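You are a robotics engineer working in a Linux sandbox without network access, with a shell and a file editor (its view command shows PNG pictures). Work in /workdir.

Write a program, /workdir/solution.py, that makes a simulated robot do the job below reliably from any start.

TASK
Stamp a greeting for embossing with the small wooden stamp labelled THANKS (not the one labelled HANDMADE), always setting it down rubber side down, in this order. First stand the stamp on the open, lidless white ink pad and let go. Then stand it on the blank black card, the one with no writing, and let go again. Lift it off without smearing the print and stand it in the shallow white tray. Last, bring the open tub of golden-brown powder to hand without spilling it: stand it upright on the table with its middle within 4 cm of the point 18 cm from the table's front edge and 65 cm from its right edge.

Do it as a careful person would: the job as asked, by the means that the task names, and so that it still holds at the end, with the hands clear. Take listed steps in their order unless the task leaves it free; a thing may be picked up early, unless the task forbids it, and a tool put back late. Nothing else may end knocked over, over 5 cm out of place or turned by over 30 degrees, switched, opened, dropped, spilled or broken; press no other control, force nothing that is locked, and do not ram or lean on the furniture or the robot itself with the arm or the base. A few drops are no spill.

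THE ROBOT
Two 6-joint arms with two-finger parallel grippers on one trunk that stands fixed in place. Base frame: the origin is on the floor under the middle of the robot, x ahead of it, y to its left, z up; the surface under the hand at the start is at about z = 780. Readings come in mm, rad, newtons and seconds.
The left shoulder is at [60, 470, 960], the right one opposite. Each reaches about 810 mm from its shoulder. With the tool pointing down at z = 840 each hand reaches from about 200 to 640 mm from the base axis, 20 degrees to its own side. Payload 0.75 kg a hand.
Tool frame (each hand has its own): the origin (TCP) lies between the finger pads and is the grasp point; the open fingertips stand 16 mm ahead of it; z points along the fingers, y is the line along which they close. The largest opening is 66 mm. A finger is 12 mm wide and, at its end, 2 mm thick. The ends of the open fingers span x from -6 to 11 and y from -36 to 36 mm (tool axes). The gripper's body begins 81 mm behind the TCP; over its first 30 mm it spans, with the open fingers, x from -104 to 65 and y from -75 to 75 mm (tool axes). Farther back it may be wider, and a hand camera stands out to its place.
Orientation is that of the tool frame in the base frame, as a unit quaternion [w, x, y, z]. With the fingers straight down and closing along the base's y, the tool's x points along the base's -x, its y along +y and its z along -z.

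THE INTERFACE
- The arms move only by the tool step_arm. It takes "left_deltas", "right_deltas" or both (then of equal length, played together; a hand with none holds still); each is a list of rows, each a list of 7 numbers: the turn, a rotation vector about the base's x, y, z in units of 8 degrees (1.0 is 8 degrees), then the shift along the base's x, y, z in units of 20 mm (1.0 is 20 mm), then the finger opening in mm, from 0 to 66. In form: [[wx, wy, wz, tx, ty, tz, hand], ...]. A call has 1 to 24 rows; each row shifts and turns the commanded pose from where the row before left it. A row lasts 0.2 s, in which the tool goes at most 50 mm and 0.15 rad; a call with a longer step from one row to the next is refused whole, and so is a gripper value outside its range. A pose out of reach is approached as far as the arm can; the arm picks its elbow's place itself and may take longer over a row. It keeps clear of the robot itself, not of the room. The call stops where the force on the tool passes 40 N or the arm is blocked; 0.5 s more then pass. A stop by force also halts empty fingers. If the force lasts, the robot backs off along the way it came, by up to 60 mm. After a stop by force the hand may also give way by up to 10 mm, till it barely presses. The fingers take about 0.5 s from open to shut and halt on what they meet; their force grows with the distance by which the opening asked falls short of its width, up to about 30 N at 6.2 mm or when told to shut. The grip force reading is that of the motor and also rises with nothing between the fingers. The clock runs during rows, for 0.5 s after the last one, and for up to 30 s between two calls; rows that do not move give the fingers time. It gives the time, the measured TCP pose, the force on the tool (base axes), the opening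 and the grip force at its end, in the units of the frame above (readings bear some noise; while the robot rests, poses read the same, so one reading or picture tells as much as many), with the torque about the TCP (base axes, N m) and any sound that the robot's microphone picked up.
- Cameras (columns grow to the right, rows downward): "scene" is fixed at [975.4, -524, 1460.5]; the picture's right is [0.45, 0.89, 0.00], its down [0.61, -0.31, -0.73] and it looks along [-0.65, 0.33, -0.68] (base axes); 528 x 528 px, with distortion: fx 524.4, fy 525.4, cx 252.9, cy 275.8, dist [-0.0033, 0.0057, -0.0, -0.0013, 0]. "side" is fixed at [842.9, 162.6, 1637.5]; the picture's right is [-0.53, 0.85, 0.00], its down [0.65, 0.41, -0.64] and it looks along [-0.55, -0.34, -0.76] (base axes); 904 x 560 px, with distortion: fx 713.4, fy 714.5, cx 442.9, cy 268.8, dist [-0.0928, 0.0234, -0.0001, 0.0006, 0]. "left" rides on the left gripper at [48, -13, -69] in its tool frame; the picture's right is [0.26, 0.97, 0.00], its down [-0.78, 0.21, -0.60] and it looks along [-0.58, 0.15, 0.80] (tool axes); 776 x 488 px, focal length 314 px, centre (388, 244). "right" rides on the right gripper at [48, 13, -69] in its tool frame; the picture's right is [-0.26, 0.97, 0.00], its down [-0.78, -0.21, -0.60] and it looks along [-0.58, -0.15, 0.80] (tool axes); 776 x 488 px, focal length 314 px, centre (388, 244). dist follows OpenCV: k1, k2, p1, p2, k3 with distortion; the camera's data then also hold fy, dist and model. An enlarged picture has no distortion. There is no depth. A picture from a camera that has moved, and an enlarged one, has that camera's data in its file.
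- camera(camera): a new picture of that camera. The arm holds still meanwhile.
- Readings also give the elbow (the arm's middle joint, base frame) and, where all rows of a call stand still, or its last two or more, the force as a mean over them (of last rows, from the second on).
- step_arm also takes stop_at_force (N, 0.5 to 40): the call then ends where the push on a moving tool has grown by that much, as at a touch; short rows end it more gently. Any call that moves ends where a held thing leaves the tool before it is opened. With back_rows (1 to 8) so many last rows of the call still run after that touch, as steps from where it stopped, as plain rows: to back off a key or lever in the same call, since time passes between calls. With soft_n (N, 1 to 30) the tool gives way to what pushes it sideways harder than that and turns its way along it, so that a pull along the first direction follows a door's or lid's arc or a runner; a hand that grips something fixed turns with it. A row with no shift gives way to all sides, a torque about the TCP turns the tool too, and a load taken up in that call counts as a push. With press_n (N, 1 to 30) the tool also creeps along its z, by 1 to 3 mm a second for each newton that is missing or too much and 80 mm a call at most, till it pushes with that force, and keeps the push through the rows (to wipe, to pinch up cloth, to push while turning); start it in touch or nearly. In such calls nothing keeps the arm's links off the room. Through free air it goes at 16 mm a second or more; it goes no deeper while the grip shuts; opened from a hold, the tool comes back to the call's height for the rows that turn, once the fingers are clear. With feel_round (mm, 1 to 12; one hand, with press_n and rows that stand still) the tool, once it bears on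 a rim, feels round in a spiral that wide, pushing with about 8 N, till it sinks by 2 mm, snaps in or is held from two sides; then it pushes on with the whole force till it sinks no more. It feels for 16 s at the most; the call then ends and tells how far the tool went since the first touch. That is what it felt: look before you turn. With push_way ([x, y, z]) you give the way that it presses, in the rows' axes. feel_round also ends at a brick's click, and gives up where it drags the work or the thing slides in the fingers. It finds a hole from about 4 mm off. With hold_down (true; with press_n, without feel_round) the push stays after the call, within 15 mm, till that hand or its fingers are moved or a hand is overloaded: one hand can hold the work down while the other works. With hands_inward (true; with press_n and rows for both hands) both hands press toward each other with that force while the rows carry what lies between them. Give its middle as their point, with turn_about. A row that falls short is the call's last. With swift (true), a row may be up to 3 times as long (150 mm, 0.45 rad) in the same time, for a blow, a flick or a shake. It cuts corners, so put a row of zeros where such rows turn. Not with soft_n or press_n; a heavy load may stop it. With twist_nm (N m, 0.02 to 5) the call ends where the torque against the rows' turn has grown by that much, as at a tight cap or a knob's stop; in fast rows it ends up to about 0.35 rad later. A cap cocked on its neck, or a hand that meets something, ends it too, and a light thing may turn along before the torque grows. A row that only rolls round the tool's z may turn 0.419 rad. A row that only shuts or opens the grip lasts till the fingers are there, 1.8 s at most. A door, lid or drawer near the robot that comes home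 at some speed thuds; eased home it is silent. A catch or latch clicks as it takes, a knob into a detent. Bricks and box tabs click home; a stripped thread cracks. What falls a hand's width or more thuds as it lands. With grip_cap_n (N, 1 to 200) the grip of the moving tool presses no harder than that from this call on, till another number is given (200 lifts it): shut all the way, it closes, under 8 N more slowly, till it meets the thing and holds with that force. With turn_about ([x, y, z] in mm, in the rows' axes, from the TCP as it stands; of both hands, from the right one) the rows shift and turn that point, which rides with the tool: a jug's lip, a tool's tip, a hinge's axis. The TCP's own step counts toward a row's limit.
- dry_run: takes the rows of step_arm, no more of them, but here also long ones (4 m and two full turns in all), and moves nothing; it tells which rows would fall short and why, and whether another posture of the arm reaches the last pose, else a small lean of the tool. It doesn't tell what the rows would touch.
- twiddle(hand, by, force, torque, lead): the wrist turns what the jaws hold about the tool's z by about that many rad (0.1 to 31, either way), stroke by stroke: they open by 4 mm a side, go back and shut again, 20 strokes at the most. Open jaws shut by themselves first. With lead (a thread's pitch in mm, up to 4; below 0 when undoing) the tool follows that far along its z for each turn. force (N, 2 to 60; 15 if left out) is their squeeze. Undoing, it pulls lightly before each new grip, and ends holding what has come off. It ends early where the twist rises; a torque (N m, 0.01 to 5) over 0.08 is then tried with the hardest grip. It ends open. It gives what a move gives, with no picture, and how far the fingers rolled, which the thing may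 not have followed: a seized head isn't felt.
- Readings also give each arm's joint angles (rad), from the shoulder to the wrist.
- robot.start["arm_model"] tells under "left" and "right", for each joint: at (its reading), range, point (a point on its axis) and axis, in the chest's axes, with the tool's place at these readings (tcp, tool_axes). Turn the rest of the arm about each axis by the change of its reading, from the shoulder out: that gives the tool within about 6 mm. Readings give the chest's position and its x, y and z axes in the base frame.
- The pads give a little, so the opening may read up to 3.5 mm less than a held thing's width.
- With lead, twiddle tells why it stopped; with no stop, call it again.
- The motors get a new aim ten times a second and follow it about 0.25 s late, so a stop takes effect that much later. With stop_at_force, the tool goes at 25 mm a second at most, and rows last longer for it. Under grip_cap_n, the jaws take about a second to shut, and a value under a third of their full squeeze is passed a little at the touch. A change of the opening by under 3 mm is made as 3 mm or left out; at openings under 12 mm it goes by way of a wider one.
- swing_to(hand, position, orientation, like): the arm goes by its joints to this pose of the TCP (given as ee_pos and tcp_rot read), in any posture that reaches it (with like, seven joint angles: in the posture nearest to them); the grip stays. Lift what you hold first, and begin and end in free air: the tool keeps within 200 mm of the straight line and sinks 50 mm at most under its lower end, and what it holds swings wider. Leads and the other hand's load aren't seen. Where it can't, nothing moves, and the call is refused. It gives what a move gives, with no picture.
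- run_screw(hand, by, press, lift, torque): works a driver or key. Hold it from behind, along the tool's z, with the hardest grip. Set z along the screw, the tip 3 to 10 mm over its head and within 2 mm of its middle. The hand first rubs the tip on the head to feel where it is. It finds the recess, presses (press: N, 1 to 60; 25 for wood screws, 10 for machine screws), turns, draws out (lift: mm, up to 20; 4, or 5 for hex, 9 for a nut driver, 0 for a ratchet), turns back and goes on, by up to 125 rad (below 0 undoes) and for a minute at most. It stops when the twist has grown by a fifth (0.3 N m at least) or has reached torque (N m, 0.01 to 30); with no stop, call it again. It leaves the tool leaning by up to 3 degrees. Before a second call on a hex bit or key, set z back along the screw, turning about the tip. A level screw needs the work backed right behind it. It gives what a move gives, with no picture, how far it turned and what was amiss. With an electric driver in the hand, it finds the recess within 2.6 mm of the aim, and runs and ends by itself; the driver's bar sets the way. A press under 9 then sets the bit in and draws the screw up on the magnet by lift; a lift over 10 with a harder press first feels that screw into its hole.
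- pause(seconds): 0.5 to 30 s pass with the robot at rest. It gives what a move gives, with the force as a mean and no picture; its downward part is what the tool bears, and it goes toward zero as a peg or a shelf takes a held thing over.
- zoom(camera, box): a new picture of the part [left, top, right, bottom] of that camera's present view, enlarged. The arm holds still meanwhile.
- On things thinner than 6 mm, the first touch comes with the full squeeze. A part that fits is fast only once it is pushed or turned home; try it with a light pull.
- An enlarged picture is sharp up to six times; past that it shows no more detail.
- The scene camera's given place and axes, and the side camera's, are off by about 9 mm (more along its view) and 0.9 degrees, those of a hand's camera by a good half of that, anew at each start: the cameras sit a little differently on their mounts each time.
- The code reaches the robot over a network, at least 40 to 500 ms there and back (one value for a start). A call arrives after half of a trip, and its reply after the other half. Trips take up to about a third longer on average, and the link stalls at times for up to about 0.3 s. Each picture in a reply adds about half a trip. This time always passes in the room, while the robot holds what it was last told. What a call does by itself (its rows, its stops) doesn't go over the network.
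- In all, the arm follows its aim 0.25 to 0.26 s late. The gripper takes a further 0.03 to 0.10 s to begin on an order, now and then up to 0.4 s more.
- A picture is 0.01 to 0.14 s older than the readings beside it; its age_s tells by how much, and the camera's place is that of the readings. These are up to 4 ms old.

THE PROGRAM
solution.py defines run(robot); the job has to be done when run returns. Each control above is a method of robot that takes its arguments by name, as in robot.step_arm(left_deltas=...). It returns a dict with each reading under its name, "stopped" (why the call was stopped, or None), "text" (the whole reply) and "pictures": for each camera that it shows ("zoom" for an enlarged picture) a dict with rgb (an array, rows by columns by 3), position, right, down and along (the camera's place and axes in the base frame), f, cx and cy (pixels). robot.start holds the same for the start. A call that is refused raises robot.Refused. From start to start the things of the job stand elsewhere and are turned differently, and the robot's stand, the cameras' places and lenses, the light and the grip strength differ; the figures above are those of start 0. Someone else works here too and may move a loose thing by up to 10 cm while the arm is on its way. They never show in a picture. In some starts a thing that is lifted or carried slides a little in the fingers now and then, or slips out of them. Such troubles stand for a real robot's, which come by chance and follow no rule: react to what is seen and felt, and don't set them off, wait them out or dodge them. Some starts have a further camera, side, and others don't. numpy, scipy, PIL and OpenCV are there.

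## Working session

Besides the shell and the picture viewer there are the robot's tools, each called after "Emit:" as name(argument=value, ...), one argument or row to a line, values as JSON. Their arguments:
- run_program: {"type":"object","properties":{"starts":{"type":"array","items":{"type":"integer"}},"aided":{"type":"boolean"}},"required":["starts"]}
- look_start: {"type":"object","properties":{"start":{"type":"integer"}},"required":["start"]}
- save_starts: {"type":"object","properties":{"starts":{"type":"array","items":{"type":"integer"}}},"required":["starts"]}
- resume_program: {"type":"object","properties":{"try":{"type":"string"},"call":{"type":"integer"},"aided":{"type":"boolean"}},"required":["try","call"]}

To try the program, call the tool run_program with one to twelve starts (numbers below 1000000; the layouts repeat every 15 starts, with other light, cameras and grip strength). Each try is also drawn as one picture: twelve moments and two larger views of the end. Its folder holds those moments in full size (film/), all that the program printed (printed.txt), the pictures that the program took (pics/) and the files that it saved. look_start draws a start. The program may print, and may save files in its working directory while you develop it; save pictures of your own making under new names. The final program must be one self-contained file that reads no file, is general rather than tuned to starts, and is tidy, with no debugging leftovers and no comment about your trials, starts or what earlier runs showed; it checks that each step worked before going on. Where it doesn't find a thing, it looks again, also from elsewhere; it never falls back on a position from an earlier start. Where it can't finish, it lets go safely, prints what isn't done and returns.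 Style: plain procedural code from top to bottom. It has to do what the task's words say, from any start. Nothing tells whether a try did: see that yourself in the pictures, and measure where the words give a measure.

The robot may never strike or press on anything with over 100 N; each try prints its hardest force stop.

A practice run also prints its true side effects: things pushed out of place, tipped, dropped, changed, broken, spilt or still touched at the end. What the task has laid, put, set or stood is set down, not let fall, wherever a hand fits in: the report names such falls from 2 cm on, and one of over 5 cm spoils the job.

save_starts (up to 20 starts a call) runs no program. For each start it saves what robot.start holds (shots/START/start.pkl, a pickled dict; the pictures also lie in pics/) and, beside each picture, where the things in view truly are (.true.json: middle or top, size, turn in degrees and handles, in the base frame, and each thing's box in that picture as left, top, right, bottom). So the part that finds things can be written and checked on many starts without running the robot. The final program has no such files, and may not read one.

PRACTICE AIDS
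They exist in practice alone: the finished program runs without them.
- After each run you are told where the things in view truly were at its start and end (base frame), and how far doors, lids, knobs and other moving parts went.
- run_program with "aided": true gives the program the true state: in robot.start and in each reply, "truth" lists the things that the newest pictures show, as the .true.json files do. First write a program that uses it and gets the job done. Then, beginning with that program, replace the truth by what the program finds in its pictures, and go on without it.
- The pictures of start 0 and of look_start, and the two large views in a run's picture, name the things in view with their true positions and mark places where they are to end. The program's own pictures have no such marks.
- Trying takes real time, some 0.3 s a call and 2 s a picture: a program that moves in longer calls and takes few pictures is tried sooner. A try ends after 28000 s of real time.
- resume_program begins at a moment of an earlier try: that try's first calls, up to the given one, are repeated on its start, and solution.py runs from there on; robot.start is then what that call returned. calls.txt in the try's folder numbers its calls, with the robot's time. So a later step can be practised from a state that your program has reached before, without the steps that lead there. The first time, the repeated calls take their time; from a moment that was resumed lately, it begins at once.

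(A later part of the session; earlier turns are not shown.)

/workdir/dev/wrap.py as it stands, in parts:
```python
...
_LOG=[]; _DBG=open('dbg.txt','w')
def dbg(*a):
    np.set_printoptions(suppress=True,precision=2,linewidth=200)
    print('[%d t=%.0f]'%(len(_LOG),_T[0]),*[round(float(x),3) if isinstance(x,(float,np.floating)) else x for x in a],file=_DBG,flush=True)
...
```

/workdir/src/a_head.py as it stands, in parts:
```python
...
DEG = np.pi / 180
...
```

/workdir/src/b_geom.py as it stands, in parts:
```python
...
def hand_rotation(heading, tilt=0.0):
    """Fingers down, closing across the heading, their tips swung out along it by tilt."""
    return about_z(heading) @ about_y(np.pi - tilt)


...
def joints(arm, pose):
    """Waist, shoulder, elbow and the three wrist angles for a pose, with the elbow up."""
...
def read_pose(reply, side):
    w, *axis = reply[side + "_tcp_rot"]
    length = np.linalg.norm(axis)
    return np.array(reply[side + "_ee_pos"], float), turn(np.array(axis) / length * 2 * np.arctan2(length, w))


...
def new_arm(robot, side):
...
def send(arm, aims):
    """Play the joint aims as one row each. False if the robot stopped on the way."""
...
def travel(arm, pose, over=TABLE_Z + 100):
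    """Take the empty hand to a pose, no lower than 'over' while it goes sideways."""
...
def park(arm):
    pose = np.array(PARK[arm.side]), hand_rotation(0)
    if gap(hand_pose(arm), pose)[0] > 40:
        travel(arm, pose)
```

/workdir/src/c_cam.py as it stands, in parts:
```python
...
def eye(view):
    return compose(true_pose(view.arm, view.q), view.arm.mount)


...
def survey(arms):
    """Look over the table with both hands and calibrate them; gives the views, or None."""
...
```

```bash
cd /workdir; cut -c1-170 runs/005_start4/dbg.txt
```

```text
[1 t=4] glide left [ 330.  420. 1020.] err [-0.8 -0.1  9.8] [-1.49  0.23  0.11] play [ 4.   24.54 16.    1.6   5.    3.  ]
[2 t=6] glide right [ 380. -420. 1040.] err [ 0.7 -1.3  1. ] [-0.04  0.15 -0.23] play [ 6.2  23.19 11.63  7.73  6.73  6.05]
[4 t=9] glide right [ 390. -620. 1030.] err [-0.4  0.3 -1.5] [-0.16 -0.01  0.17] play [ 6.53 25.   18.32  5.37  5.39  6.33]
[6 t=12] glide right [ 350. -790. 1000.] err [-0.1  1.4 -1.5] [-0.06  0.29  0.06] play [ 7.31 25.35 19.86  9.2   6.12  5.73]
[8 t=15] glide right [ 400. -600.  910.] err [-3.1  1.9 -3.9] [-0.04  1.14  0.11] play [ 6.09 24.06 18.66  7.47  7.33  4.09]
[10 t=19] glide right [ 400. -430.  890.] err [ 0.5 -0.5  2.6] [ 1.29 -0.11 -0.21] play [ 9.09 23.06 19.11  4.47  8.64  1.2 ]
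[12 t=22] glide right [ 520. -380. 1020.] err [ 3.2  4.7 -0.3] [ 0.18 -0.79  0.33] play [ 7.43 22.08 17.79  4.56 11.13  1.2 ]
[14 t=25] glide right [ 420. -230. 1030.] err [ 0.3 -0.6  0.7] [-0.15 -0.14  0.2 ] play [ 7.36 22.37 17.37  5.41 10.71  1.86]
[16 t=28] glide right [ 400. -130. 1000.] err [-0.9 -0.1 -2.2] [ 0.17  0.96 -0.36] play [ 8.28 17.74 17.53  2.63 11.8   2.15]
[18 t=31] glide right [ 380. -100.  900.] err [-2.6 -1.2 -9.1] [-0.86  0.36  0.74] play [ 7.68 20.38 15.65  1.6  10.38  4.06]
[20 t=34] glide right [ 400. -230.  890.] err [ 1.5 -1.3  3.2] [-0.86 -0.9  -0.28] play [ 8.79 25.48 12.97 15.1   9.43  1.2 ]
[22 t=38] glide right [ 330. -480. 1020.] err [-0.5 -0.5  7.3] [ 0.34 -1.03 -0.34] play [ 7.41 22.48 11.1   8.98  7.76  1.2 ]
[23 t=40] glide left [ 420.  350. 1040.] err [-0.2 -1.8  0.5] [-0.17  0.06  0.48] play [ 3.64 24.38 15.48  1.6   4.76  1.2 ]
[25 t=42] glide left [ 400.  180. 1010.] err [-1.8 -0.6 -2.2] [0.39 0.57 0.1 ] play [ 3.11 23.36 15.67  3.56  1.6   5.86]
[27 t=46] glide left [ 400.  100. 1000.] err [-1.1  0.  -1.5] [ 0.58  1.76 -0.18] play [4.02 9.86 2.6  1.6  4.6  4.49]
[29 t=48] glide left [390. -30. 910.] err [-4.3 -1.3  4.6] [-0.72 -0.46 -1.45] play [ 3.2  12.86  2.6  12.32  1.6   7.49]
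[31 t=51] glide left [340.  40. 900.] err [  0.9   1.3 -10.6] [ 1.13 -0.55  0.11] play [ 1.4  26.36  2.6  15.32  3.97  4.85]
[33 t=54] glide left [420. 200. 900.] err [-1.  -0.1  1.5] [-0.24  1.2  -0.41] play [ 1.4  27.31  5.19 12.32  1.6   1.85]
[34 t=54] right [ 0.47  0.12  0.07 -0.34 -0.31  2.24] [-1.53  0.68  0.59] [-1.41 -0.27 10.78]
[34 t=54] left [-0.52  1.01  0.08  3.25  1.76  1.37] [ 1.53 -0.68  6.25] [ 2.52 -1.19  0.55]
[35 t=72] glide left [ 330.  420. 1020.] err [1.89 2.22 8.99] [ 0.14 -1.22  0.01] play [ 1.4  24.62  8.19 16.    1.6   2.59]
[36 t=74] glide right [ 400. -350.  880.] err [-2.04  0.2   0.64] [ 0.15 -0.51  0.13] play [ 6.88 24.78 23.72  9.5   5.4   1.2 ]
[37 t=76] glide right [ 400. -350.  860.] err [-4.5  -1.72 -1.76] [ 0.02  0.75 -0.08] play [ 4.22 25.33 13.31  9.5   6.08  1.2 ]
[38 t=77] glide right [ 400. -350.  860.] err [-0.2  -0.97 -1.06] [-0.03  0.17  0.03] play [ 6.56 23.22 14.11 10.    5.8   4.34]
[39 t=78] glide right [ 400. -350.  860.] err [ 1.4   0.05 -0.25] [-0.09 -0.3  -0.08] play [ 5.97 24.75 12.75 10.    5.8   1.2 ]
[40 t=80] glide right [ 400. -350.  860.] err [ 0.2  -0.47 -0.16] [0.1  0.06 0.03] play [ 3.74 25.36 13.08  7.81  5.61  1.2 ]
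[40 t=80] settle True
[44 t=85] nod -2.905 -1.402 -1.201 4.206
[45 t=86] glide right [ 398.3  -351.59  880.  ] err [-0.33 -0.03 -2.78] [-0.04  0.22 -0.02] play [ 3.74 31.17 14.72  7.81  6.48  1.2 ]
[46 t=89] glide right [ 450. -100.  880.] err [-0.06 -0.44 -5.7 ] [-0.23  0.24 -0.18] play [ 3.81 29.29 15.26  7.69  7.74  1.85]
[47 t=90] glide right [ 450. -100.  860.] err [ 0.29 -0.34 -0.29] [-0.32  0.09  0.05] play [ 3.81 26.21 20.36  5.05 14.31  1.85]
[48 t=92] glide right [ 450. -100.  840.] err [-1.19  0.33 -0.78] [0.16 0.11 0.13] play [ 3.81 27.39 15.62  1.6  13.37  4.68]
[49 t=93] glide right [ 450. -100.  840.] err [-1.17 -0.87 -0.98] [-0.22  0.25 -0.15] play [ 4.2  27.23 17.94  1.6  10.61  2.04]
[50 t=94] glide right [ 450. -100.  840.] err [1.62 0.66 0.82] [-0.05 -0.3  -0.16] play [ 4.2  27.23 11.76  1.6  12.07  7.19]
[51 t=95] glide right [ 450. -100.  840.] err [-0.29 -0.66 -2.98] [-0.02 -0.19  0.47] play [ 4.2  27.98  3.02  3.26  1.6   1.2 ]
[52 t=96] glide right [ 450. -100.  840.] err [-1.17 -0.87 -0.88] [-0.25  0.23  0.32] play [ 4.2  27.93  5.4   2.62  1.6   6.61]
[53 t=98] glide right [ 450. -100.  840.] err [ 0.83 -0.06  0.91] [-0.04  0.06 -0.14] play [ 4.2  27.93  2.6   2.74  6.89  5.66]
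[54 t=99] glide right [ 450. -100.  840.] err [0.81 0.95 0.52] [ 0.26 -0.22  0.12] play [ 4.31 27.71  3.25  2.74  2.38  3.46]
[55 t=100] glide right [ 450. -100.  840.] err [ 0.72 -0.05  0.52] [-0.07 -0.32  0.09] play [ 4.31 27.71  2.8   1.6   4.63  2.14]
[55 t=100] settle True
[59 t=105] nod -4.406 -0.799 -0.402 1.299
[60 t=106] glide right [ 448.02 -100.88  880.  ] err [-2.96 -2.01 -8.21] [-0.65  1.   -0.18] play [ 4.31 29.91  4.22  1.6   4.15  3.58]
[61 t=110] glide right [ 300. -250.  880.] err [3.98 3.34 9.93] [-0.79 -1.24 -0.09] play [14.   28.24  7.22 15.1   7.15  1.2 ]
[62 t=112] glide right [ 300. -250.  860.] err [ 3.2  -0.39  4.14] [-0.49 -0.85 -0.58] play [14.   29.48  9.02 16.    9.19 12.  ]
[63 t=113] glide right [ 300. -250.  840.] err [ 0.01 -1.44  0.25] [-0.22  0.05 -0.46] play [12.3  29.76  8.13 16.    9.92 12.  ]
[64 t=114] glide right [ 300. -250.  840.] err [-1.71  1.24 -0.06] [0.08 0.16 0.31] play [ 8.21 30.05  8.81 12.35 10.61  8.71]
[65 t=116] glide right [ 300. -250.  840.] err [ 1.6  -1.22 -0.65] [-0.19 -0.46  0.06] play [ 7.13 30.05 10.64  2.43  4.88  3.83]
[66 t=117] glide right [ 300. -250.  840.] err [0.5  0.07 0.25] [-0.06 -0.15 -0.1 ] play [ 6.53 29.89  9.86  5.55  5.06  8.09]
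[66 t=117] settle True
[70 t=122] nod -2.002 -0.502 -1.202 7.506
[70 t=122] real time 147.057 cpu 18.153
```

```bash
cd /workdir; ls src dev runs; cat > dev/t2.py <<'E'
def run(robot):
    arms=[new_arm(robot,'right'),new_arm(robot,'left')]
    calibrate=calibrate_joints
    globals()['calibrate_joints']=lambda *a:0
    v=survey(arms)
    a=arms[0]; park(arms[1])
    travel(a,(np.array([450,-130,860.]),hand_rotation(40*DEG,10*DEG)))
    if robot.start['pictures']['scene']['f']<500:
      for j,step in ((0,.0007),(1,.002),(2,.0015),(4,.001)):
        q0=a.q.copy(); a0=a.aim.copy(); out=[]
        for k in list(range(1,9))+list(range(7,-13,-1)):
            send(a,[a0+np.eye(6)[j]*k*step]*2); out.append('%.1f:%.1f'%(k*step*1000,(np.array(_LOG[-1][2]['right_joint angles'])[[0,1,3,4,5,6]][j]*0+a.q[j]-q0[j])*1000))
        dbg('joint',j,' '.join(out),'others',(a.q-q0)*1000)
      q0=a.q.copy()
      for k in range(6):
        r=robot.pause(seconds=2); dbg('creep',(joints(a,read_pose(r,'right'))-q0)*1000,(a.aim-q0)*1000)
E
cat src/a_head.py src/b_geom.py src/c_cam.py dev/t2.py dev/wrap.py > solution.py
```

```text
dev:
ba0.py
ba1.py
base.py
e1.py
e2.py
e3.py
fing.py
fitm.py
lag.py
meas.py
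meas2.py
mont.py
showlog.py
t1.py
wrap.py

runs:
002_start0
003_start1
003_start2
003_start3
003_start8
004_start0
005_start4

src:
a_head.py
b_geom.py
c_cam.py
```

Emit:
run_program(
  starts=[1,9,10,14,20,21,22],
  aided=true,
)

```text
start 1: the program ran to its end; ended at 185 s after 155 calls; force stops 0; side effects: none; picture: runs/006_start1/film.png
truly, at the start (base frame, mm): thanks wood stamp middle [438.0, -215.0, 793.0], turned 27.0 degrees; clear ink pad middle [312.0, -153.0, 787.0], turned -86.0 degrees; blank black card middle [350.0, -20.0, 780.0], its own corners [[315.0, 19.0, 780.0], [319.0, -63.0, 780.0], [385.0, -59.0, 780.0], [381.0, 23.0, 780.0]], 100% lying open; powder catch tray middle [332.0, 186.0, 791.0], turned 155.0 degrees; champagne powder tub middle [547.0, -239.0, 807.0], turned 116.0 degrees; table front strip top [325.0, -150.0, 780.0], turned -90.0 degrees; left clip middle [569.0, -285.0, 822.0], turned to 62.0 degrees (shut 0.0, open 95.0); powder spoon middle [500.0, -535.0, 787.0], turned 82.0 degrees; right clip middle [524.0, -192.0, 816.0], turned to 96.0 degrees (shut 0.0, open 95.0); heat tool switch middle [576.0, -654.0, 835.0], slid to 0.0 (shut 0.0, open 8.0); heat tool middle [575.0, -651.0, 805.0], turned -82.0 degrees; big dandelion stamp middle [579.0, 69.0, 788.0], turned -90.0 degrees; love stamp middle [568.0, 127.0, 788.0], turned -90.0 degrees; clear ink lid middle [700.0, -530.0, 787.0], turned -90.0 degrees; second dandelion stamp middle [580.0, 88.0, 788.0], turned -90.0 degrees; hello stamp middle [589.0, 141.0, 788.0], turned -90.0 degrees
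truly, at the end (base frame, mm): thanks wood stamp middle [438.0, -215.0, 793.0], turned 27.0 degrees; clear ink pad middle [312.0, -153.0, 787.0], turned -86.0 degrees; blank black card middle [350.0, -20.0, 780.0], its own corners [[315.0, 19.0, 780.0], [319.0, -63.0, 780.0], [385.0, -59.0, 780.0], [381.0, 23.0, 780.0]], 100% lying open; powder catch tray middle [332.0, 186.0, 791.0], turned 155.0 degrees; champagne powder tub middle [547.0, -239.0, 807.0], turned 116.0 degrees; table front strip top [325.0, -150.0, 780.0], turned -90.0 degrees; right clip middle [524.0, -192.0, 816.0], turned to 96.0 degrees (shut 0.0, open 95.0); left clip middle [569.0, -285.0, 822.0], turned to 62.0 degrees (shut 0.0, open 95.0); dandelion seed stamp middle [568.0, 56.0, 788.0], turned -90.0 degrees; big dandelion stamp middle [579.0, 69.0, 788.0], turned -90.0 degrees; second dandelion stamp middle [580.0, 88.0, 788.0], turned -90.0 degrees; small word stamp middle [615.0, 76.0, 788.0], turned -90.0 degrees; thank you stamp middle [550.0, 119.0, 788.0], turned -90.0 degrees; puffball stamp middle [633.0, 82.0, 788.0], turned -90.0 degrees; flower mug sticker middle [692.0, 18.0, 788.0], turned -90.0 degrees; love stamp middle [568.0, 127.0, 788.0], turned -90.0 degrees
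truly, parts that move: left clip turns from 0 (shut) to 95 (open) degrees: 62 at the start, 62 to 62 on the way, 62 at the end; right clip turns from 0 (shut) to 95 (open) degrees: 96 at the start, 96 to 96 on the way, 96 at the end; heat tool switch slides from 0 (shut) to 8 (open) mm: 0 at the start, 0 to 0 on the way, 0 at the end

start 9: the program ran to its end; ended at 62 s after 37 calls; force stops 0; side effects: none; picture: runs/006_start9/film.png
truly, at the start (base frame, mm): thanks wood stamp middle [521.0, -160.0, 793.0], turned -143.0 degrees; clear ink pad middle [335.0, -194.0, 787.0], turned -144.0 degrees; blank black card middle [450.0, -70.0, 780.0], its own corners [[415.0, -31.0, 780.0], [419.0, -113.0, 780.0], [485.0, -109.0, 780.0], [481.0, -27.0, 780.0]], 100% lying open; powder catch tray middle [467.0, 119.0, 791.0], turned 142.0 degrees; champagne powder tub middle [749.0, -272.0, 807.0], turned 75.0 degrees; table front strip top [425.0, -200.0, 780.0], turned -90.0 degrees; thank you stamp middle [650.0, 69.0, 788.0], turned -90.0 degrees; dandelion seed stamp middle [668.0, 6.0, 788.0], turned -90.0 degrees; love stamp middle [668.0, 77.0, 788.0], turned -90.0 degrees; powder spoon middle [600.0, -585.0, 787.0], turned 82.0 degrees; big dandelion stamp middle [679.0, 19.0, 788.0], turned -90.0 degrees; second dandelion stamp middle [680.0, 38.0, 788.0], turned -90.0 degrees; hello stamp middle [689.0, 91.0, 788.0], turned -90.0 degrees; left clip middle [736.0, -321.0, 822.0], turned to 62.0 degrees (shut 0.0, open 95.0); clear stamp sheet middle [708.0, 67.0, 786.0], turned -66.0 degrees; wish stamp middle [726.0, 101.0, 788.0], turned -90.0 degrees
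truly, at the end (base frame, mm): thanks wood stamp middle [521.0, -160.0, 793.0], turned -143.0 degrees; clear ink pad middle [335.0, -194.0, 787.0], turned -144.0 degrees; blank black card middle [450.0, -70.0, 780.0], its own corners [[415.0, -31.0, 780.0], [419.0, -113.0, 780.0], [485.0, -109.0, 780.0], [481.0, -27.0, 780.0]], 100% lying open; powder catch tray middle [467.0, 119.0, 791.0], turned 142.0 degrees; champagne powder tub middle [749.0, -272.0, 807.0], turned 75.0 degrees; table front strip top [425.0, -200.0, 780.0], turned -90.0 degrees; dandelion seed stamp middle [668.0, 6.0, 788.0], turned -90.0 degrees; big dandelion stamp middle [679.0, 19.0, 788.0], turned -90.0 degrees; thank you stamp middle [650.0, 69.0, 788.0], turned -90.0 degrees; second dandelion stamp middle [680.0, 38.0, 788.0], turned -90.0 degrees; love stamp middle [668.0, 77.0, 788.0], turned -90.0 degrees; right clip middle [762.0, -221.0, 816.0], turned to 96.0 degrees (shut 0.0, open 95.0); clear stamp sheet middle [708.0, 67.0, 786.0], turned -66.0 degrees; hello stamp middle [689.0, 91.0, 788.0], turned -90.0 degrees; puffball stamp middle [733.0, 32.0, 788.0], turned -90.0 degrees; left clip middle [736.0, -321.0, 822.0], turned to 62.0 degrees (shut 0.0, open 95.0)
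truly, parts that move: left clip turns from 0 (shut) to 95 (open) degrees: 62 at the start, 62 to 62 on the way, 62 at the end; right clip turns from 0 (shut) to 95 (open) degrees: 96 at the start, 96 to 96 on the way, 96 at the end; heat tool switch slides from 0 (shut) to 8 (open) mm: 0 at the start, 0 to 0 on the way, 0 at the end

start 10: the program ran to its end; ended at 63 s after 37 calls; force stops 0; side effects: none; picture: runs/006_start10/film.png
truly, at the start (base frame, mm): thanks wood stamp middle [282.0, -68.0, 793.0], turned -169.0 degrees; clear ink pad middle [405.0, -165.0, 787.0], turned 100.0 degrees; blank black card middle [350.0, -20.0, 780.0], its own corners [[315.0, 19.0, 780.0], [319.0, -63.0, 780.0], [385.0, -59.0, 780.0], [381.0, 23.0, 780.0]], 100% lying open; powder catch tray middle [344.0, 191.0, 791.0], turned -97.0 degrees; champagne powder tub middle [697.0, -225.0, 807.0], turned -141.0 degrees; table front strip top [325.0, -150.0, 780.0], turned -90.0 degrees; powder spoon middle [500.0, -535.0, 787.0], turned 82.0 degrees; right clip middle [656.0, -258.0, 816.0], turned to 96.0 degrees (shut 0.0, open 95.0); thank you stamp middle [550.0, 119.0, 788.0], turned -90.0 degrees; love stamp middle [568.0, 127.0, 788.0], turned -90.0 degrees; big dandelion stamp middle [579.0, 69.0, 788.0], turned -90.0 degrees; second dandelion stamp middle [580.0, 88.0, 788.0], turned -90.0 degrees; heat tool switch middle [576.0, -654.0, 835.0], slid to 0.0 (shut 0.0, open 8.0); left clip middle [737.0, -193.0, 822.0], turned to 62.0 degrees (shut 0.0, open 95.0); hello stamp middle [589.0, 141.0, 788.0], turned -90.0 degrees; clear stamp sheet middle [608.0, 117.0, 786.0], turned -66.0 degrees
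truly, at the end (base frame, mm): thanks wood stamp middle [282.0, -68.0, 793.0], turned -169.0 degrees; clear ink pad middle [405.0, -165.0, 787.0], turned 100.0 degrees; blank black card middle [350.0, -20.0, 780.0], its own corners [[315.0, 19.0, 780.0], [319.0, -63.0, 780.0], [385.0, -59.0, 780.0], [381.0, 23.0, 780.0]], 100% lying open; powder catch tray middle [344.0, 191.0, 791.0], turned -97.0 degrees; champagne powder tub middle [697.0, -225.0, 807.0], turned -141.0 degrees; table front strip top [325.0, -150.0, 780.0], turned -90.0 degrees; dandelion seed stamp middle [568.0, 56.0, 788.0], turned -90.0 degrees; right clip middle [656.0, -258.0, 816.0], turned to 96.0 degrees (shut 0.0, open 95.0); big dandelion stamp middle [579.0, 69.0, 788.0], turned -90.0 degrees; second dandelion stamp middle [580.0, 88.0, 788.0], turned -90.0 degrees; thank you stamp middle [550.0, 119.0, 788.0], turned -90.0 degrees; puffball stamp middle [633.0, 82.0, 788.0], turned -90.0 degrees; love stamp middle [568.0, 127.0, 788.0], turned -90.0 degrees; left clip middle [737.0, -193.0, 822.0], turned to 62.0 degrees (shut 0.0, open 95.0); flower mug sticker middle [692.0, 18.0, 788.0], turned -90.0 degrees; clear stamp sheet middle [608.0, 117.0, 786.0], turned -66.0 degrees
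truly, parts that move: right clip turns from 0 (shut) to 95 (open) degrees: 96 at the start, 96 to 96 on the way, 96 at the end; heat tool switch slides from 0 (shut) to 8 (open) mm: 0 at the start, 0 to 0 on the way, 0 at the end; left clip turns from 0 (shut) to 95 (open) degrees: 62 at the start, 62 to 62 on the way, 62 at the end

start 14: the program ran to its end; ended at 55 s after 37 calls; force stops 0; side effects: none; picture: runs/006_start14/film.png
truly, at the start (base frame, mm): thanks wood stamp middle [541.0, -333.0, 793.0], turned -155.0 degrees; clear ink pad middle [418.0, -238.0, 787.0], turned 12.0 degrees; blank black card middle [450.0, -120.0, 780.0], its own corners [[415.0, -81.0, 780.0], [419.0, -163.0, 780.0], [485.0, -159.0, 780.0], [481.0, -77.0, 780.0]], 100% lying open; powder catch tray middle [420.0, 117.0, 791.0], turned 99.0 degrees; champagne powder tub middle [657.0, -280.0, 807.0], turned 47.0 degrees; table front strip top [425.0, -250.0, 780.0], turned -90.0 degrees; left clip middle [622.0, -317.0, 822.0], turned to 62.0 degrees (shut 0.0, open 95.0); powder spoon middle [600.0, -635.0, 787.0], turned 82.0 degrees; thank you stamp middle [650.0, 19.0, 788.0], turned -90.0 degrees; love stamp middle [668.0, 27.0, 788.0], turned -90.0 degrees; big dandelion stamp middle [679.0, -31.0, 788.0], turned -90.0 degrees; second dandelion stamp middle [680.0, -12.0, 788.0], turned -90.0 degrees
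truly, at the end (base frame, mm): thanks wood stamp middle [541.0, -333.0, 793.0], turned -155.0 degrees; clear ink pad middle [418.0, -238.0, 787.0], turned 12.0 degrees; blank black card middle [450.0, -120.0, 780.0], its own corners [[415.0, -81.0, 780.0], [419.0, -163.0, 780.0], [485.0, -159.0, 780.0], [481.0, -77.0, 780.0]], 100% lying open; powder catch tray middle [420.0, 117.0, 791.0], turned 99.0 degrees; champagne powder tub middle [657.0, -280.0, 807.0], turned 47.0 degrees; table front strip top [425.0, -250.0, 780.0], turned -90.0 degrees; thank you stamp middle [650.0, 19.0, 788.0], turned -90.0 degrees; big dandelion stamp middle [679.0, -31.0, 788.0], turned -90.0 degrees; left clip middle [622.0, -317.0, 822.0], turned to 62.0 degrees (shut 0.0, open 95.0); love stamp middle [668.0, 27.0, 788.0], turned -90.0 degrees; second dandelion stamp middle [680.0, -12.0, 788.0], turned -90.0 degrees; right clip middle [693.0, -242.0, 816.0], turned to 96.0 degrees (shut 0.0, open 95.0); hello stamp middle [689.0, 41.0, 788.0], turned -90.0 degrees; clear stamp sheet middle [708.0, 17.0, 786.0], turned -66.0 degrees; puffball stamp middle [733.0, -18.0, 788.0], turned -90.0 degrees; wish stamp middle [726.0, 51.0, 788.0], turned -90.0 degrees
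truly, parts that move: left clip turns from 0 (shut) to 95 (open) degrees: 62 at the start, 62 to 62 on the way, 62 at the end; right clip turns from 0 (shut) to 95 (open) degrees: 96 at the start, 96 to 96 on the way, 96 at the end; heat tool switch slides from 0 (shut) to 8 (open) mm: 0 at the start, 0 to 0 on the way, 0 at the end

start 20: the program ran to its end; ended at 60 s after 37 calls; force stops 0; side effects: none; picture: runs/006_start20/film.png
truly, at the start (base frame, mm): thanks wood stamp middle [494.0, -236.0, 793.0], turned -15.0 degrees; clear ink pad middle [289.0, -323.0, 787.0], turned 179.0 degrees; blank black card middle [400.0, -120.0, 780.0], its own corners [[365.0, -81.0, 780.0], [369.0, -163.0, 780.0], [435.0, -159.0, 780.0], [431.0, -77.0, 780.0]], 100% lying open; powder catch tray middle [314.0, 30.0, 791.0], turned -101.0 degrees; champagne powder tub middle [667.0, -381.0, 807.0], turned 71.0 degrees; table front strip top [375.0, -250.0, 780.0], turned -90.0 degrees; powder spoon middle [550.0, -635.0, 787.0], turned 82.0 degrees; thank you stamp middle [600.0, 19.0, 788.0], turned -90.0 degrees; left clip middle [651.0, -429.0, 822.0], turned to 62.0 degrees (shut 0.0, open 95.0); love stamp middle [618.0, 27.0, 788.0], turned -90.0 degrees; big dandelion stamp middle [629.0, -31.0, 788.0], turned -90.0 degrees; second dandelion stamp middle [630.0, -12.0, 788.0], turned -90.0 degrees; hello stamp middle [639.0, 41.0, 788.0], turned -90.0 degrees; clear stamp sheet middle [658.0, 17.0, 786.0], turned -66.0 degrees; blank cream card middle [565.0, 250.0, 780.0], its own corners [[535.0, 297.0, 780.0], [529.0, 207.0, 780.0], [595.0, 203.0, 780.0], [601.0, 293.0, 780.0]], 100% lying open; right clip middle [684.0, -331.0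, 816.0], turned to 96.0 degrees (shut 0.0, open 95.0)
truly, at the end (base frame, mm): thanks wood stamp middle [494.0, -236.0, 793.0], turned -15.0 degrees; clear ink pad middle [289.0, -323.0, 787.0], turned 179.0 degrees; blank black card middle [400.0, -120.0, 780.0], its own corners [[365.0, -81.0, 780.0], [369.0, -163.0, 780.0], [435.0, -159.0, 780.0], [431.0, -77.0, 780.0]], 100% lying open; powder catch tray middle [314.0, 30.0, 791.0], turned -101.0 degrees; champagne powder tub middle [667.0, -381.0, 807.0], turned 71.0 degrees; table front strip top [375.0, -250.0, 780.0], turned -90.0 degrees; dandelion seed stamp middle [618.0, -44.0, 788.0], turned -90.0 degrees; big dandelion stamp middle [629.0, -31.0, 788.0], turned -90.0 degrees; thank you stamp middle [600.0, 19.0, 788.0], turned -90.0 degrees; second dandelion stamp middle [630.0, -12.0, 788.0], turned -90.0 degrees; love stamp middle [618.0, 27.0, 788.0], turned -90.0 degrees; hello stamp middle [639.0, 41.0, 788.0], turned -90.0 degrees; clear stamp sheet middle [658.0, 17.0, 786.0], turned -66.0 degrees; puffball stamp middle [683.0, -18.0, 788.0], turned -90.0 degrees; wish stamp middle [676.0, 51.0, 788.0], turned -90.0 degrees; flower mug sticker middle [742.0, -82.0, 788.0], turned -90.0 degrees
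truly, parts that move: left clip turns from 0 (shut) to 95 (open) degrees: 62 at the start, 62 to 62 on the way, 62 at the end; right clip turns from 0 (shut) to 95 (open) degrees: 96 at the start, 96 to 96 on the way, 96 at the end; heat tool switch slides from 0 (shut) to 8 (open) mm: 0 at the start, 0 to 0 on the way, 0 at the end

start 21: the program ran to its end; ended at 238 s after 155 calls; force stops 0; side effects: none; picture: runs/006_start21/film.png
truly, at the start (base frame, mm): thanks wood stamp middle [418.0, -335.0, 793.0], turned -12.0 degrees; clear ink pad middle [273.0, -234.0, 787.0], turned -179.0 degrees; blank black card middle [350.0, -70.0, 780.0], its own corners [[315.0, -31.0, 780.0], [319.0, -113.0, 780.0], [385.0, -109.0, 780.0], [381.0, -27.0, 780.0]], 100% lying open; powder catch tray middle [373.0, 109.0, 791.0], turned 72.0 degrees; champagne powder tub middle [630.0, -327.0, 807.0], turned -17.0 degrees; table front strip top [325.0, -200.0, 780.0], turned -90.0 degrees; left clip middle [581.0, -312.0, 822.0], turned to 62.0 degrees (shut 0.0, open 95.0); powder spoon middle [500.0, -585.0, 787.0], turned 82.0 degrees; thank you stamp middle [550.0, 69.0, 788.0], turned -90.0 degrees; right clip middle [680.0, -342.0, 816.0], turned to 96.0 degrees (shut 0.0, open 95.0); love stamp middle [568.0, 77.0, 788.0], turned -90.0 degrees; big dandelion stamp middle [579.0, 19.0, 788.0], turned -90.0 degrees; second dandelion stamp middle [580.0, 38.0, 788.0], turned -90.0 degrees; clear stamp sheet middle [608.0, 67.0, 786.0], turned -66.0 degrees; wish stamp middle [626.0, 101.0, 788.0], turned -90.0 degrees; heat tool middle [575.0, -701.0, 805.0], turned -82.0 degrees
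truly, at the end (base frame, mm): thanks wood stamp middle [418.0, -335.0, 793.0], turned -12.0 degrees; clear ink pad middle [273.0, -234.0, 787.0], turned -179.0 degrees; blank black card middle [350.0, -70.0, 780.0], its own corners [[315.0, -31.0, 780.0], [319.0, -113.0, 780.0], [385.0, -109.0, 780.0], [381.0, -27.0, 780.0]], 100% lying open; powder catch tray middle [373.0, 109.0, 791.0], turned 72.0 degrees; champagne powder tub middle [630.0, -327.0, 807.0], turned -17.0 degrees; table front strip top [325.0, -200.0, 780.0], turned -90.0 degrees; dandelion seed stamp middle [568.0, 6.0, 788.0], turned -90.0 degrees; big dandelion stamp middle [579.0, 19.0, 788.0], turned -90.0 degrees; second dandelion stamp middle [580.0, 38.0, 788.0], turned -90.0 degrees; thank you stamp middle [550.0, 69.0, 788.0], turned -90.0 degrees; small word stamp middle [615.0, 26.0, 788.0], turned -90.0 degrees; left clip middle [581.0, -312.0, 822.0], turned to 62.0 degrees (shut 0.0, open 95.0); love stamp middle [568.0, 77.0, 788.0], turned -90.0 degrees; puffball stamp middle [633.0, 32.0, 788.0], turned -90.0 degrees; clear stamp sheet middle [608.0, 67.0, 786.0], turned -66.0 degrees; hello stamp middle [589.0, 91.0, 788.0], turned -90.0 degrees
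truly, parts that move: left clip turns from 0 (shut) to 95 (open) degrees: 62 at the start, 62 to 62 on the way, 62 at the end; right clip turns from 0 (shut) to 95 (open) degrees: 96 at the start, 96 to 96 on the way, 96 at the end; heat tool switch slides from 0 (shut) to 8 (open) mm: 0 at the start, 0 to 0 on the way, 0 at the end

start 22: the program ran to its end; ended at 61 s after 37 calls; force stops 0; side effects: none; picture: runs/006_start22/film.png
truly, at the start (base frame, mm): thanks wood stamp middle [487.0, -324.0, 793.0], turned -13.0 degrees; clear ink pad middle [294.0, -235.0, 787.0], turned 24.0 degrees; blank black card middle [400.0, -120.0, 780.0], its own corners [[365.0, -81.0, 780.0], [369.0, -163.0, 780.0], [435.0, -159.0, 780.0], [431.0, -77.0, 780.0]], 100% lying open; powder catch tray middle [451.0, 66.0, 791.0], turned 73.0 degrees; champagne powder tub middle [623.0, -339.0, 807.0], turned 111.0 degrees; table front strip top [375.0, -250.0, 780.0], turned -90.0 degrees; right clip middle [604.0, -290.0, 816.0], turned to 96.0 degrees (shut 0.0, open 95.0); thank you stamp middle [600.0, 19.0, 788.0], turned -90.0 degrees; left clip middle [641.0, -386.0, 822.0], turned to 62.0 degrees (shut 0.0, open 95.0); love stamp middle [618.0, 27.0, 788.0], turned -90.0 degrees; big dandelion stamp middle [629.0, -31.0, 788.0], turned -90.0 degrees; second dandelion stamp middle [630.0, -12.0, 788.0], turned -90.0 degrees; hello stamp middle [639.0, 41.0, 788.0], turned -90.0 degrees; clear stamp sheet middle [658.0, 17.0, 786.0], turned -66.0 degrees; powder spoon middle [550.0, -635.0, 787.0], turned 82.0 degrees; blank cream card middle [565.0, 250.0, 780.0], its own corners [[535.0, 297.0, 780.0], [529.0, 207.0, 780.0], [595.0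, 203.0, 780.0], [601.0, 293.0, 780.0]], 100% lying open
truly, at the end (base frame, mm): thanks wood stamp middle [487.0, -324.0, 793.0], turned -13.0 degrees; clear ink pad middle [294.0, -235.0, 787.0], turned 24.0 degrees; blank black card middle [400.0, -120.0, 780.0], its own corners [[365.0, -81.0, 780.0], [369.0, -163.0, 780.0], [435.0, -159.0, 780.0], [431.0, -77.0, 780.0]], 100% lying open; powder catch tray middle [451.0, 66.0, 791.0], turned 73.0 degrees; champagne powder tub middle [623.0, -339.0, 807.0], turned 111.0 degrees; table front strip top [375.0, -250.0, 780.0], turned -90.0 degrees; dandelion seed stamp middle [618.0, -44.0, 788.0], turned -90.0 degrees; big dandelion stamp middle [629.0, -31.0, 788.0], turned -90.0 degrees; thank you stamp middle [600.0, 19.0, 788.0], turned -90.0 degrees; right clip middle [604.0, -290.0, 816.0], turned to 96.0 degrees (shut 0.0, open 95.0); second dandelion stamp middle [630.0, -12.0, 788.0], turned -90.0 degrees; love stamp middle [618.0, 27.0, 788.0], turned -90.0 degrees; hello stamp middle [639.0, 41.0, 788.0], turned -90.0 degrees; clear stamp sheet middle [658.0, 17.0, 786.0], turned -66.0 degrees; puffball stamp middle [683.0, -18.0, 788.0], turned -90.0 degrees; wish stamp middle [676.0, 51.0, 788.0], turned -90.0 degrees
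truly, parts that move: right clip turns from 0 (shut) to 95 (open) degrees: 96 at the start, 96 to 96 on the way, 96 at the end; left clip turns from 0 (shut) to 95 (open) degrees: 62 at the start, 62 to 62 on the way, 62 at the end; heat tool switch slides from 0 (shut) to 8 (open) mm: 0 at the start, 0 to 0 on the way, 0 at the end
```

```bash
cd /workdir; cut -c1-420 runs/006_start1/dbg.txt; grep -h "real time" runs/006*/dbg.txt
```

```text
[65 t=83] joint 0 0.7:-0.4 1.4:-0.4 2.1:0.3 2.8:0.3 3.5:0.2 4.2:0.3 4.9:0.5 5.6:0.6 4.9:0.8 4.2:3.4 3.5:3.4 2.8:3.4 2.1:3.4 1.4:3.2 0.7:3.1 0.0:2.7 -0.7:0.3 -1.4:-0.4 -2.1:-0.6 -2.8:-0.9 -3.5:-0.6 -4.2:-0.9 -4.9:-1.0 -5.6:-1.3 -6.3:-1.4 -7.0:-1.6 -7.7:-2.1 -8.4:-2.2 others [-2.19  7.24  4.65 -6.1  -1.49  9.84]
[93 t=112] joint 1 2.0:0.1 4.0:0.3 6.0:-0.6 8.0:-0.1 10.0:-0.2 12.0:-0.6 14.0:0.9 16.0:2.3 14.0:2.5 12.0:3.0 10.0:2.9 8.0:4.9 6.0:4.3 4.0:3.9 2.0:5.1 0.0:5.2 -2.0:5.2 -4.0:4.8 -6.0:5.0 -8.0:4.8 -10.0:4.2 -12.0:3.9 -14.0:3.3 -16.0:3.1 -18.0:3.0 -20.0:2.9 -22.0:2.4 -24.0:1.3 others [-5.08  1.29  6.64 -0.68 -5.28 -2.13]
[121 t=140] joint 2 1.5:0.1 3.0:1.0 4.5:1.6 6.0:1.7 7.5:5.2 9.0:5.1 10.5:6.7 12.0:10.1 10.5:10.4 9.0:9.3 7.5:9.1 6.0:6.2 4.5:8.4 3.0:7.5 1.5:4.2 0.0:4.0 -1.5:3.7 -3.0:0.3 -4.5:-1.4 -6.0:-2.4 -7.5:-6.7 -9.0:-7.7 -10.5:-9.2 -12.0:-9.9 -13.5:-11.3 -15.0:-17.3 -16.5:-19.1 -18.0:-20.6 others [  0.62 -10.05 -20.61  -2.08   3.29   0.2 ]
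[149 t=169] joint 4 1.0:-2.7 2.0:-2.3 3.0:-1.8 4.0:-1.6 5.0:-1.3 6.0:-1.6 7.0:5.4 8.0:5.3 7.0:5.4 6.0:6.1 5.0:3.4 4.0:3.5 3.0:3.9 2.0:4.8 1.0:1.8 0.0:2.8 -1.0:3.5 -2.0:0.7 -3.0:1.6 -4.0:2.0 -5.0:2.2 -6.0:0.7 -7.0:0.7 -8.0:-2.5 -9.0:-4.5 -10.0:-8.2 -11.0:-8.8 -12.0:-16.9 others [ -1.07  -4.19   3.37   2.41 -16.9   -2.22]
[150 t=172] creep [-0.18 -0.65  1.14  0.04 -0.5  -0.2 ] [  2.18  -7.47 -22.12  -6.67  17.02   7.92]
[151 t=174] creep [-0.5  -1.06  1.86  0.12 -0.81 -0.55] [  2.18  -7.47 -22.12  -6.67  17.02   7.92]
[152 t=177] creep [-0.65 -1.4   2.11  0.16 -0.71 -0.73] [  2.18  -7.47 -22.12  -6.67  17.02   7.92]
[153 t=180] creep [-1.16 -3.36  4.88  1.81 -4.29 -2.75] [  2.18  -7.47 -22.12  -6.67  17.02   7.92]
[154 t=182] creep [-1.16 -3.51  4.77  1.81 -4.03 -2.75] [  2.18  -7.47 -22.12  -6.67  17.02   7.92]
[155 t=185] creep [-1.34 -3.54  4.44  1.52 -3.54 -0.22] [  2.18  -7.47 -22.12  -6.67  17.02   7.92]
[155 t=185] real time 245.482 cpu 1.763
[155 t=185] real time 245.482 cpu 1.763
[37 t=63] real time 83.239 cpu 1.194
[37 t=55] real time 80.413 cpu 1.179
[37 t=59] real time 85.059 cpu 1.093
[155 t=238] real time 288.495 cpu 1.487
[37 t=61] real time 77.474 cpu 1.298
[37 t=62] real time 82.541 cpu 0.981
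```

```bash
cd /workdir; cat > dev/lib.py <<'E'
import pickle,glob,cv2,numpy as np,types,sys,os
np.set_printoptions(suppress=True,precision=2,linewidth=200)
def load_src(files=None):
    m=types.ModuleType('sol'); src=''.join(open(f).read() for f in (files or sorted(glob.glob('/workdir/src/*.py'))))
    open('/tmp/sol_cat.py','w').write(src)
    exec(compile(src,'/tmp/sol_cat.py','exec'),m.__dict__); return m
def load_rec(run,pics=True):
    st,log=pickle.load(open(run+'/rec.pkl','rb'))
    if pics:
        rd=lambda f:cv2.imread(f)[:,:,::-1].copy()
        for c,p in st['pictures'].items(): p['rgb']=rd(f'{run}/pics/000_{c}.png')
        fs=[f for f in sorted(glob.glob(run+'/pics/*.png'),key=lambda f:int(os.path.basename(f).split('_')[0])) if not os.path.basename(f).startswith('000_')]
        k=0
        for n,kw,r in log:
            for c,p in r['pictures'].items(): p['rgb']=rd(fs[k]); p['file']=fs[k]; k+=1
    return st,log
class Done(Exception): pass
class Replay:
    Refused=RuntimeError
    def __init__(s,run): s.start,s.log=load_rec(run); s.i=0
    def __getattr__(s,n):
        def g(**k):
            if n=='step_arm' and s.i<len(s.log) and s.log[s.i][0]!=n: return s.last
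            while s.i<len(s.log) and s.log[s.i][0]=='step_arm' and n!='step_arm': s.last=s.log[s.i][2]; s.i+=1
            if s.i>=len(s.log) or s.log[s.i][0]!=n: raise Done(s.i)
            s.i+=1
            if n=='step_arm': s.last=s.log[s.i-1][2]
            return s.log[s.i-1][2]
        return g
def truth(st,log,upto=None):
    T={}
    for r in [st]+[l[2] for l in log[:upto]]:
        for t in r.get('truth') or []: T[t['name']]=t
    return T
E
cat > dev/q1.py <<'E'
from lib import *
S=load_src(); st,log=load_rec('runs/006_start1',False)
q=np.array([r['right_joint angles'] for n,k,r in log[36:]])[:,[0,1,3,4,5,6]]*1000; p=np.array([r['right_ee_pos'] for n,k,r in log[36:]]); o=np.array([r['right_tcp_rot'] for n,k,r in log[36:]])*2000
for j,(a,b) in zip((0,1,2,4),((1,29),(29,57),(57,85),(85,113))):
    print('joint',j)
    for k in range(6): print('  ',' '.join('%3d'%v for v in np.round(q[a:b,k]-q[a-1,k])))
print(p[112:]-p[112]); print(q[112:]-q[112]); print(o[112:]-o[112])
E
python3 dev/q1.py
```

```text
joint 0
     0   0   0   0   0   0   1   1   1   3   3   3   3   3   3   3   0   0   0   0   0   0  -2  -2  -2  -2  -2  -2
     0   0   1   1   1   1   1   1   1   3   3   3   3   3   3   3   3   3   3   5   5   5   5   5   5   5   5   5
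     2   4   7   7   9   9   9   9   7   7   7   7   7   7   7   7   9   9   9   9   9   9   9   7   7   7   7   7
     0   0   0   0   0   0   0   0   0  -3  -3  -3  -3  -3  -3  -3  -3  -3  -3  -7  -7  -7  -7  -7  -7  -7  -7  -7
    -2  -2  -4  -4  -4  -4  -4  -4  -4  -4  -4  -4  -4  -4  -4  -4  -4  -5  -5  -4  -4  -4  -4  -4  -4  -4  -4  -4
     0   0   0   0   2   2   2   2   2   7   7   7   7   7   7   5   4   2   2  11  11  11  11  11  11  11  11  11
joint 1
     0   0   0  -2  -2  -4  -4  -4  -4  -4  -4  -4  -5  -5  -5  -5  -5  -5  -5  -5  -5  -5  -5  -5  -5  -5  -5  -5
     2   2   2   2   2   2   3   5   5   5   5   5   7   7   7   7   7   7   7   7   5   5   5   5   5   5   3   3
     0   2   6   6   6   6   6   6   7   7   6   0   0  -1   0   0   0   0   0   0   2   0   0   0   2   4   4   4
     0   0   0   0   0   0  -2  -2  -2  -2  -2  -2   4   4  -2  -2  -2  -2  -2  -2   0   0   0   0   0   0   0   0
     0  -3  -8  -5  -5  -5  -5  -5  -5  -5   0   6   6   6   2   2   2   2  -3  -3  -3  -1  -1  -1  -1  -1  -1  -1
     0   0   0  -2  -2  -4  -4  -4  -4  -4  -4  -4  -7  -7  -7  -7  -4  -2  -2  -2  -2  -2  -2  -2  -2  -2  -2  -2
joint 2
     0   0   0   0   0   0   0   0   0   0   0   0   0   0   0   1   1   1   1   1   1   1   1   1   1   1   1   1
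     0  -1  -1  -1  -1  -3  -3  -3  -5  -5  -5  -5  -5  -7  -7  -7  -7  -7  -8  -8  -8  -8  -8  -8  -8 -10 -10 -10
     0   0   2   3   5   5   9  10  12  12  10  10   9   7   7   5   5   2  -2  -4  -5  -9  -9  -9 -11 -16 -19 -19
     0   0   0   0   0   0   0   0   0   0   0   0  -2  -2  -2  -2  -2  -3  -3  -3  -3  -3  -3  -3  -3  -3  -3  -3
     0   0   0   0   3   3   0  -2  -2  -2  -2   0   0   3   0   0   0   1   3   3   3   3   3   1   1   3   5   0
     0   0   0   0  -2  -2  -2  -2  -2  -2  -2  -2  -2  -2   0   2   2   2   2   2   2   2   2   2   2   2   2   2
joint 4
     0   0   0   0   0   0   0   0   0  -1  -1  -1  -1  -1  -1  -1  -1  -1  -1  -1  -1  -1  -1  -1  -1  -1  -1  -3
     0   0   0   0   0  -2  -2  -2  -2  -2  -2  -2  -2  -2  -3  -3  -3  -3  -3  -3  -3  -3  -3  -3  -3  -3  -3  -3
     0   0   0   0   0   0   0   0   0   0   0   0   0   0  -2  -2  -2  -2  -2  -2  -2  -2  -2  -2  -2  -2   0   3
     0   0   0   0   0   0   1   3   3   3   3   3   3   3   3   3   3   3   3   3   3   3   3   3   3   3   3   5
     0   0   0   0   0   0   5   5   5   5   5   5   5   5   5   5   5   5   3   3   3   1   1  -2  -7  -7  -9 -16
     0   0   0   0   0   0   0  -2  -4  -4  -4  -4  -4  -6  -6  -6  -6  -6  -6  -6  -6  -6  -6  -6  -6  -6  -6  -6
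[[ 0.   0.   0. ]
 [-0.1 -0.2  0. ]
 [-0.1 -0.4  0. ]
 [-0.1 -0.5  0.1]
 [-0.1 -0.5  0.4]
 [-0.1 -0.5  0.5]
 [ 0.  -0.6  0.6]]
[[ 0.  0.  0.  0.  0.  0.]
 [ 0. -2.  0.  0. -2.  0.]
 [ 0. -2.  2.  0. -2.  0.]
 [ 0. -2.  2.  0. -2.  0.]
 [ 0. -2.  2.  0. -2.  0.]
 [ 0. -4.  2.  0. -2. -1.]
 [ 0. -4.  4.  0. -2. -1.]]
[[ 0.  0.  0.  0.]
 [ 0.  0.  0.  0.]
 [ 0.  0.  0.  0.]
 [ 0.  0.  0.  0.]
 [ 2.  0. -2.  2.]
 [ 2.  0. -2.  2.]
 [ 2.  2.  0.  2.]]
```

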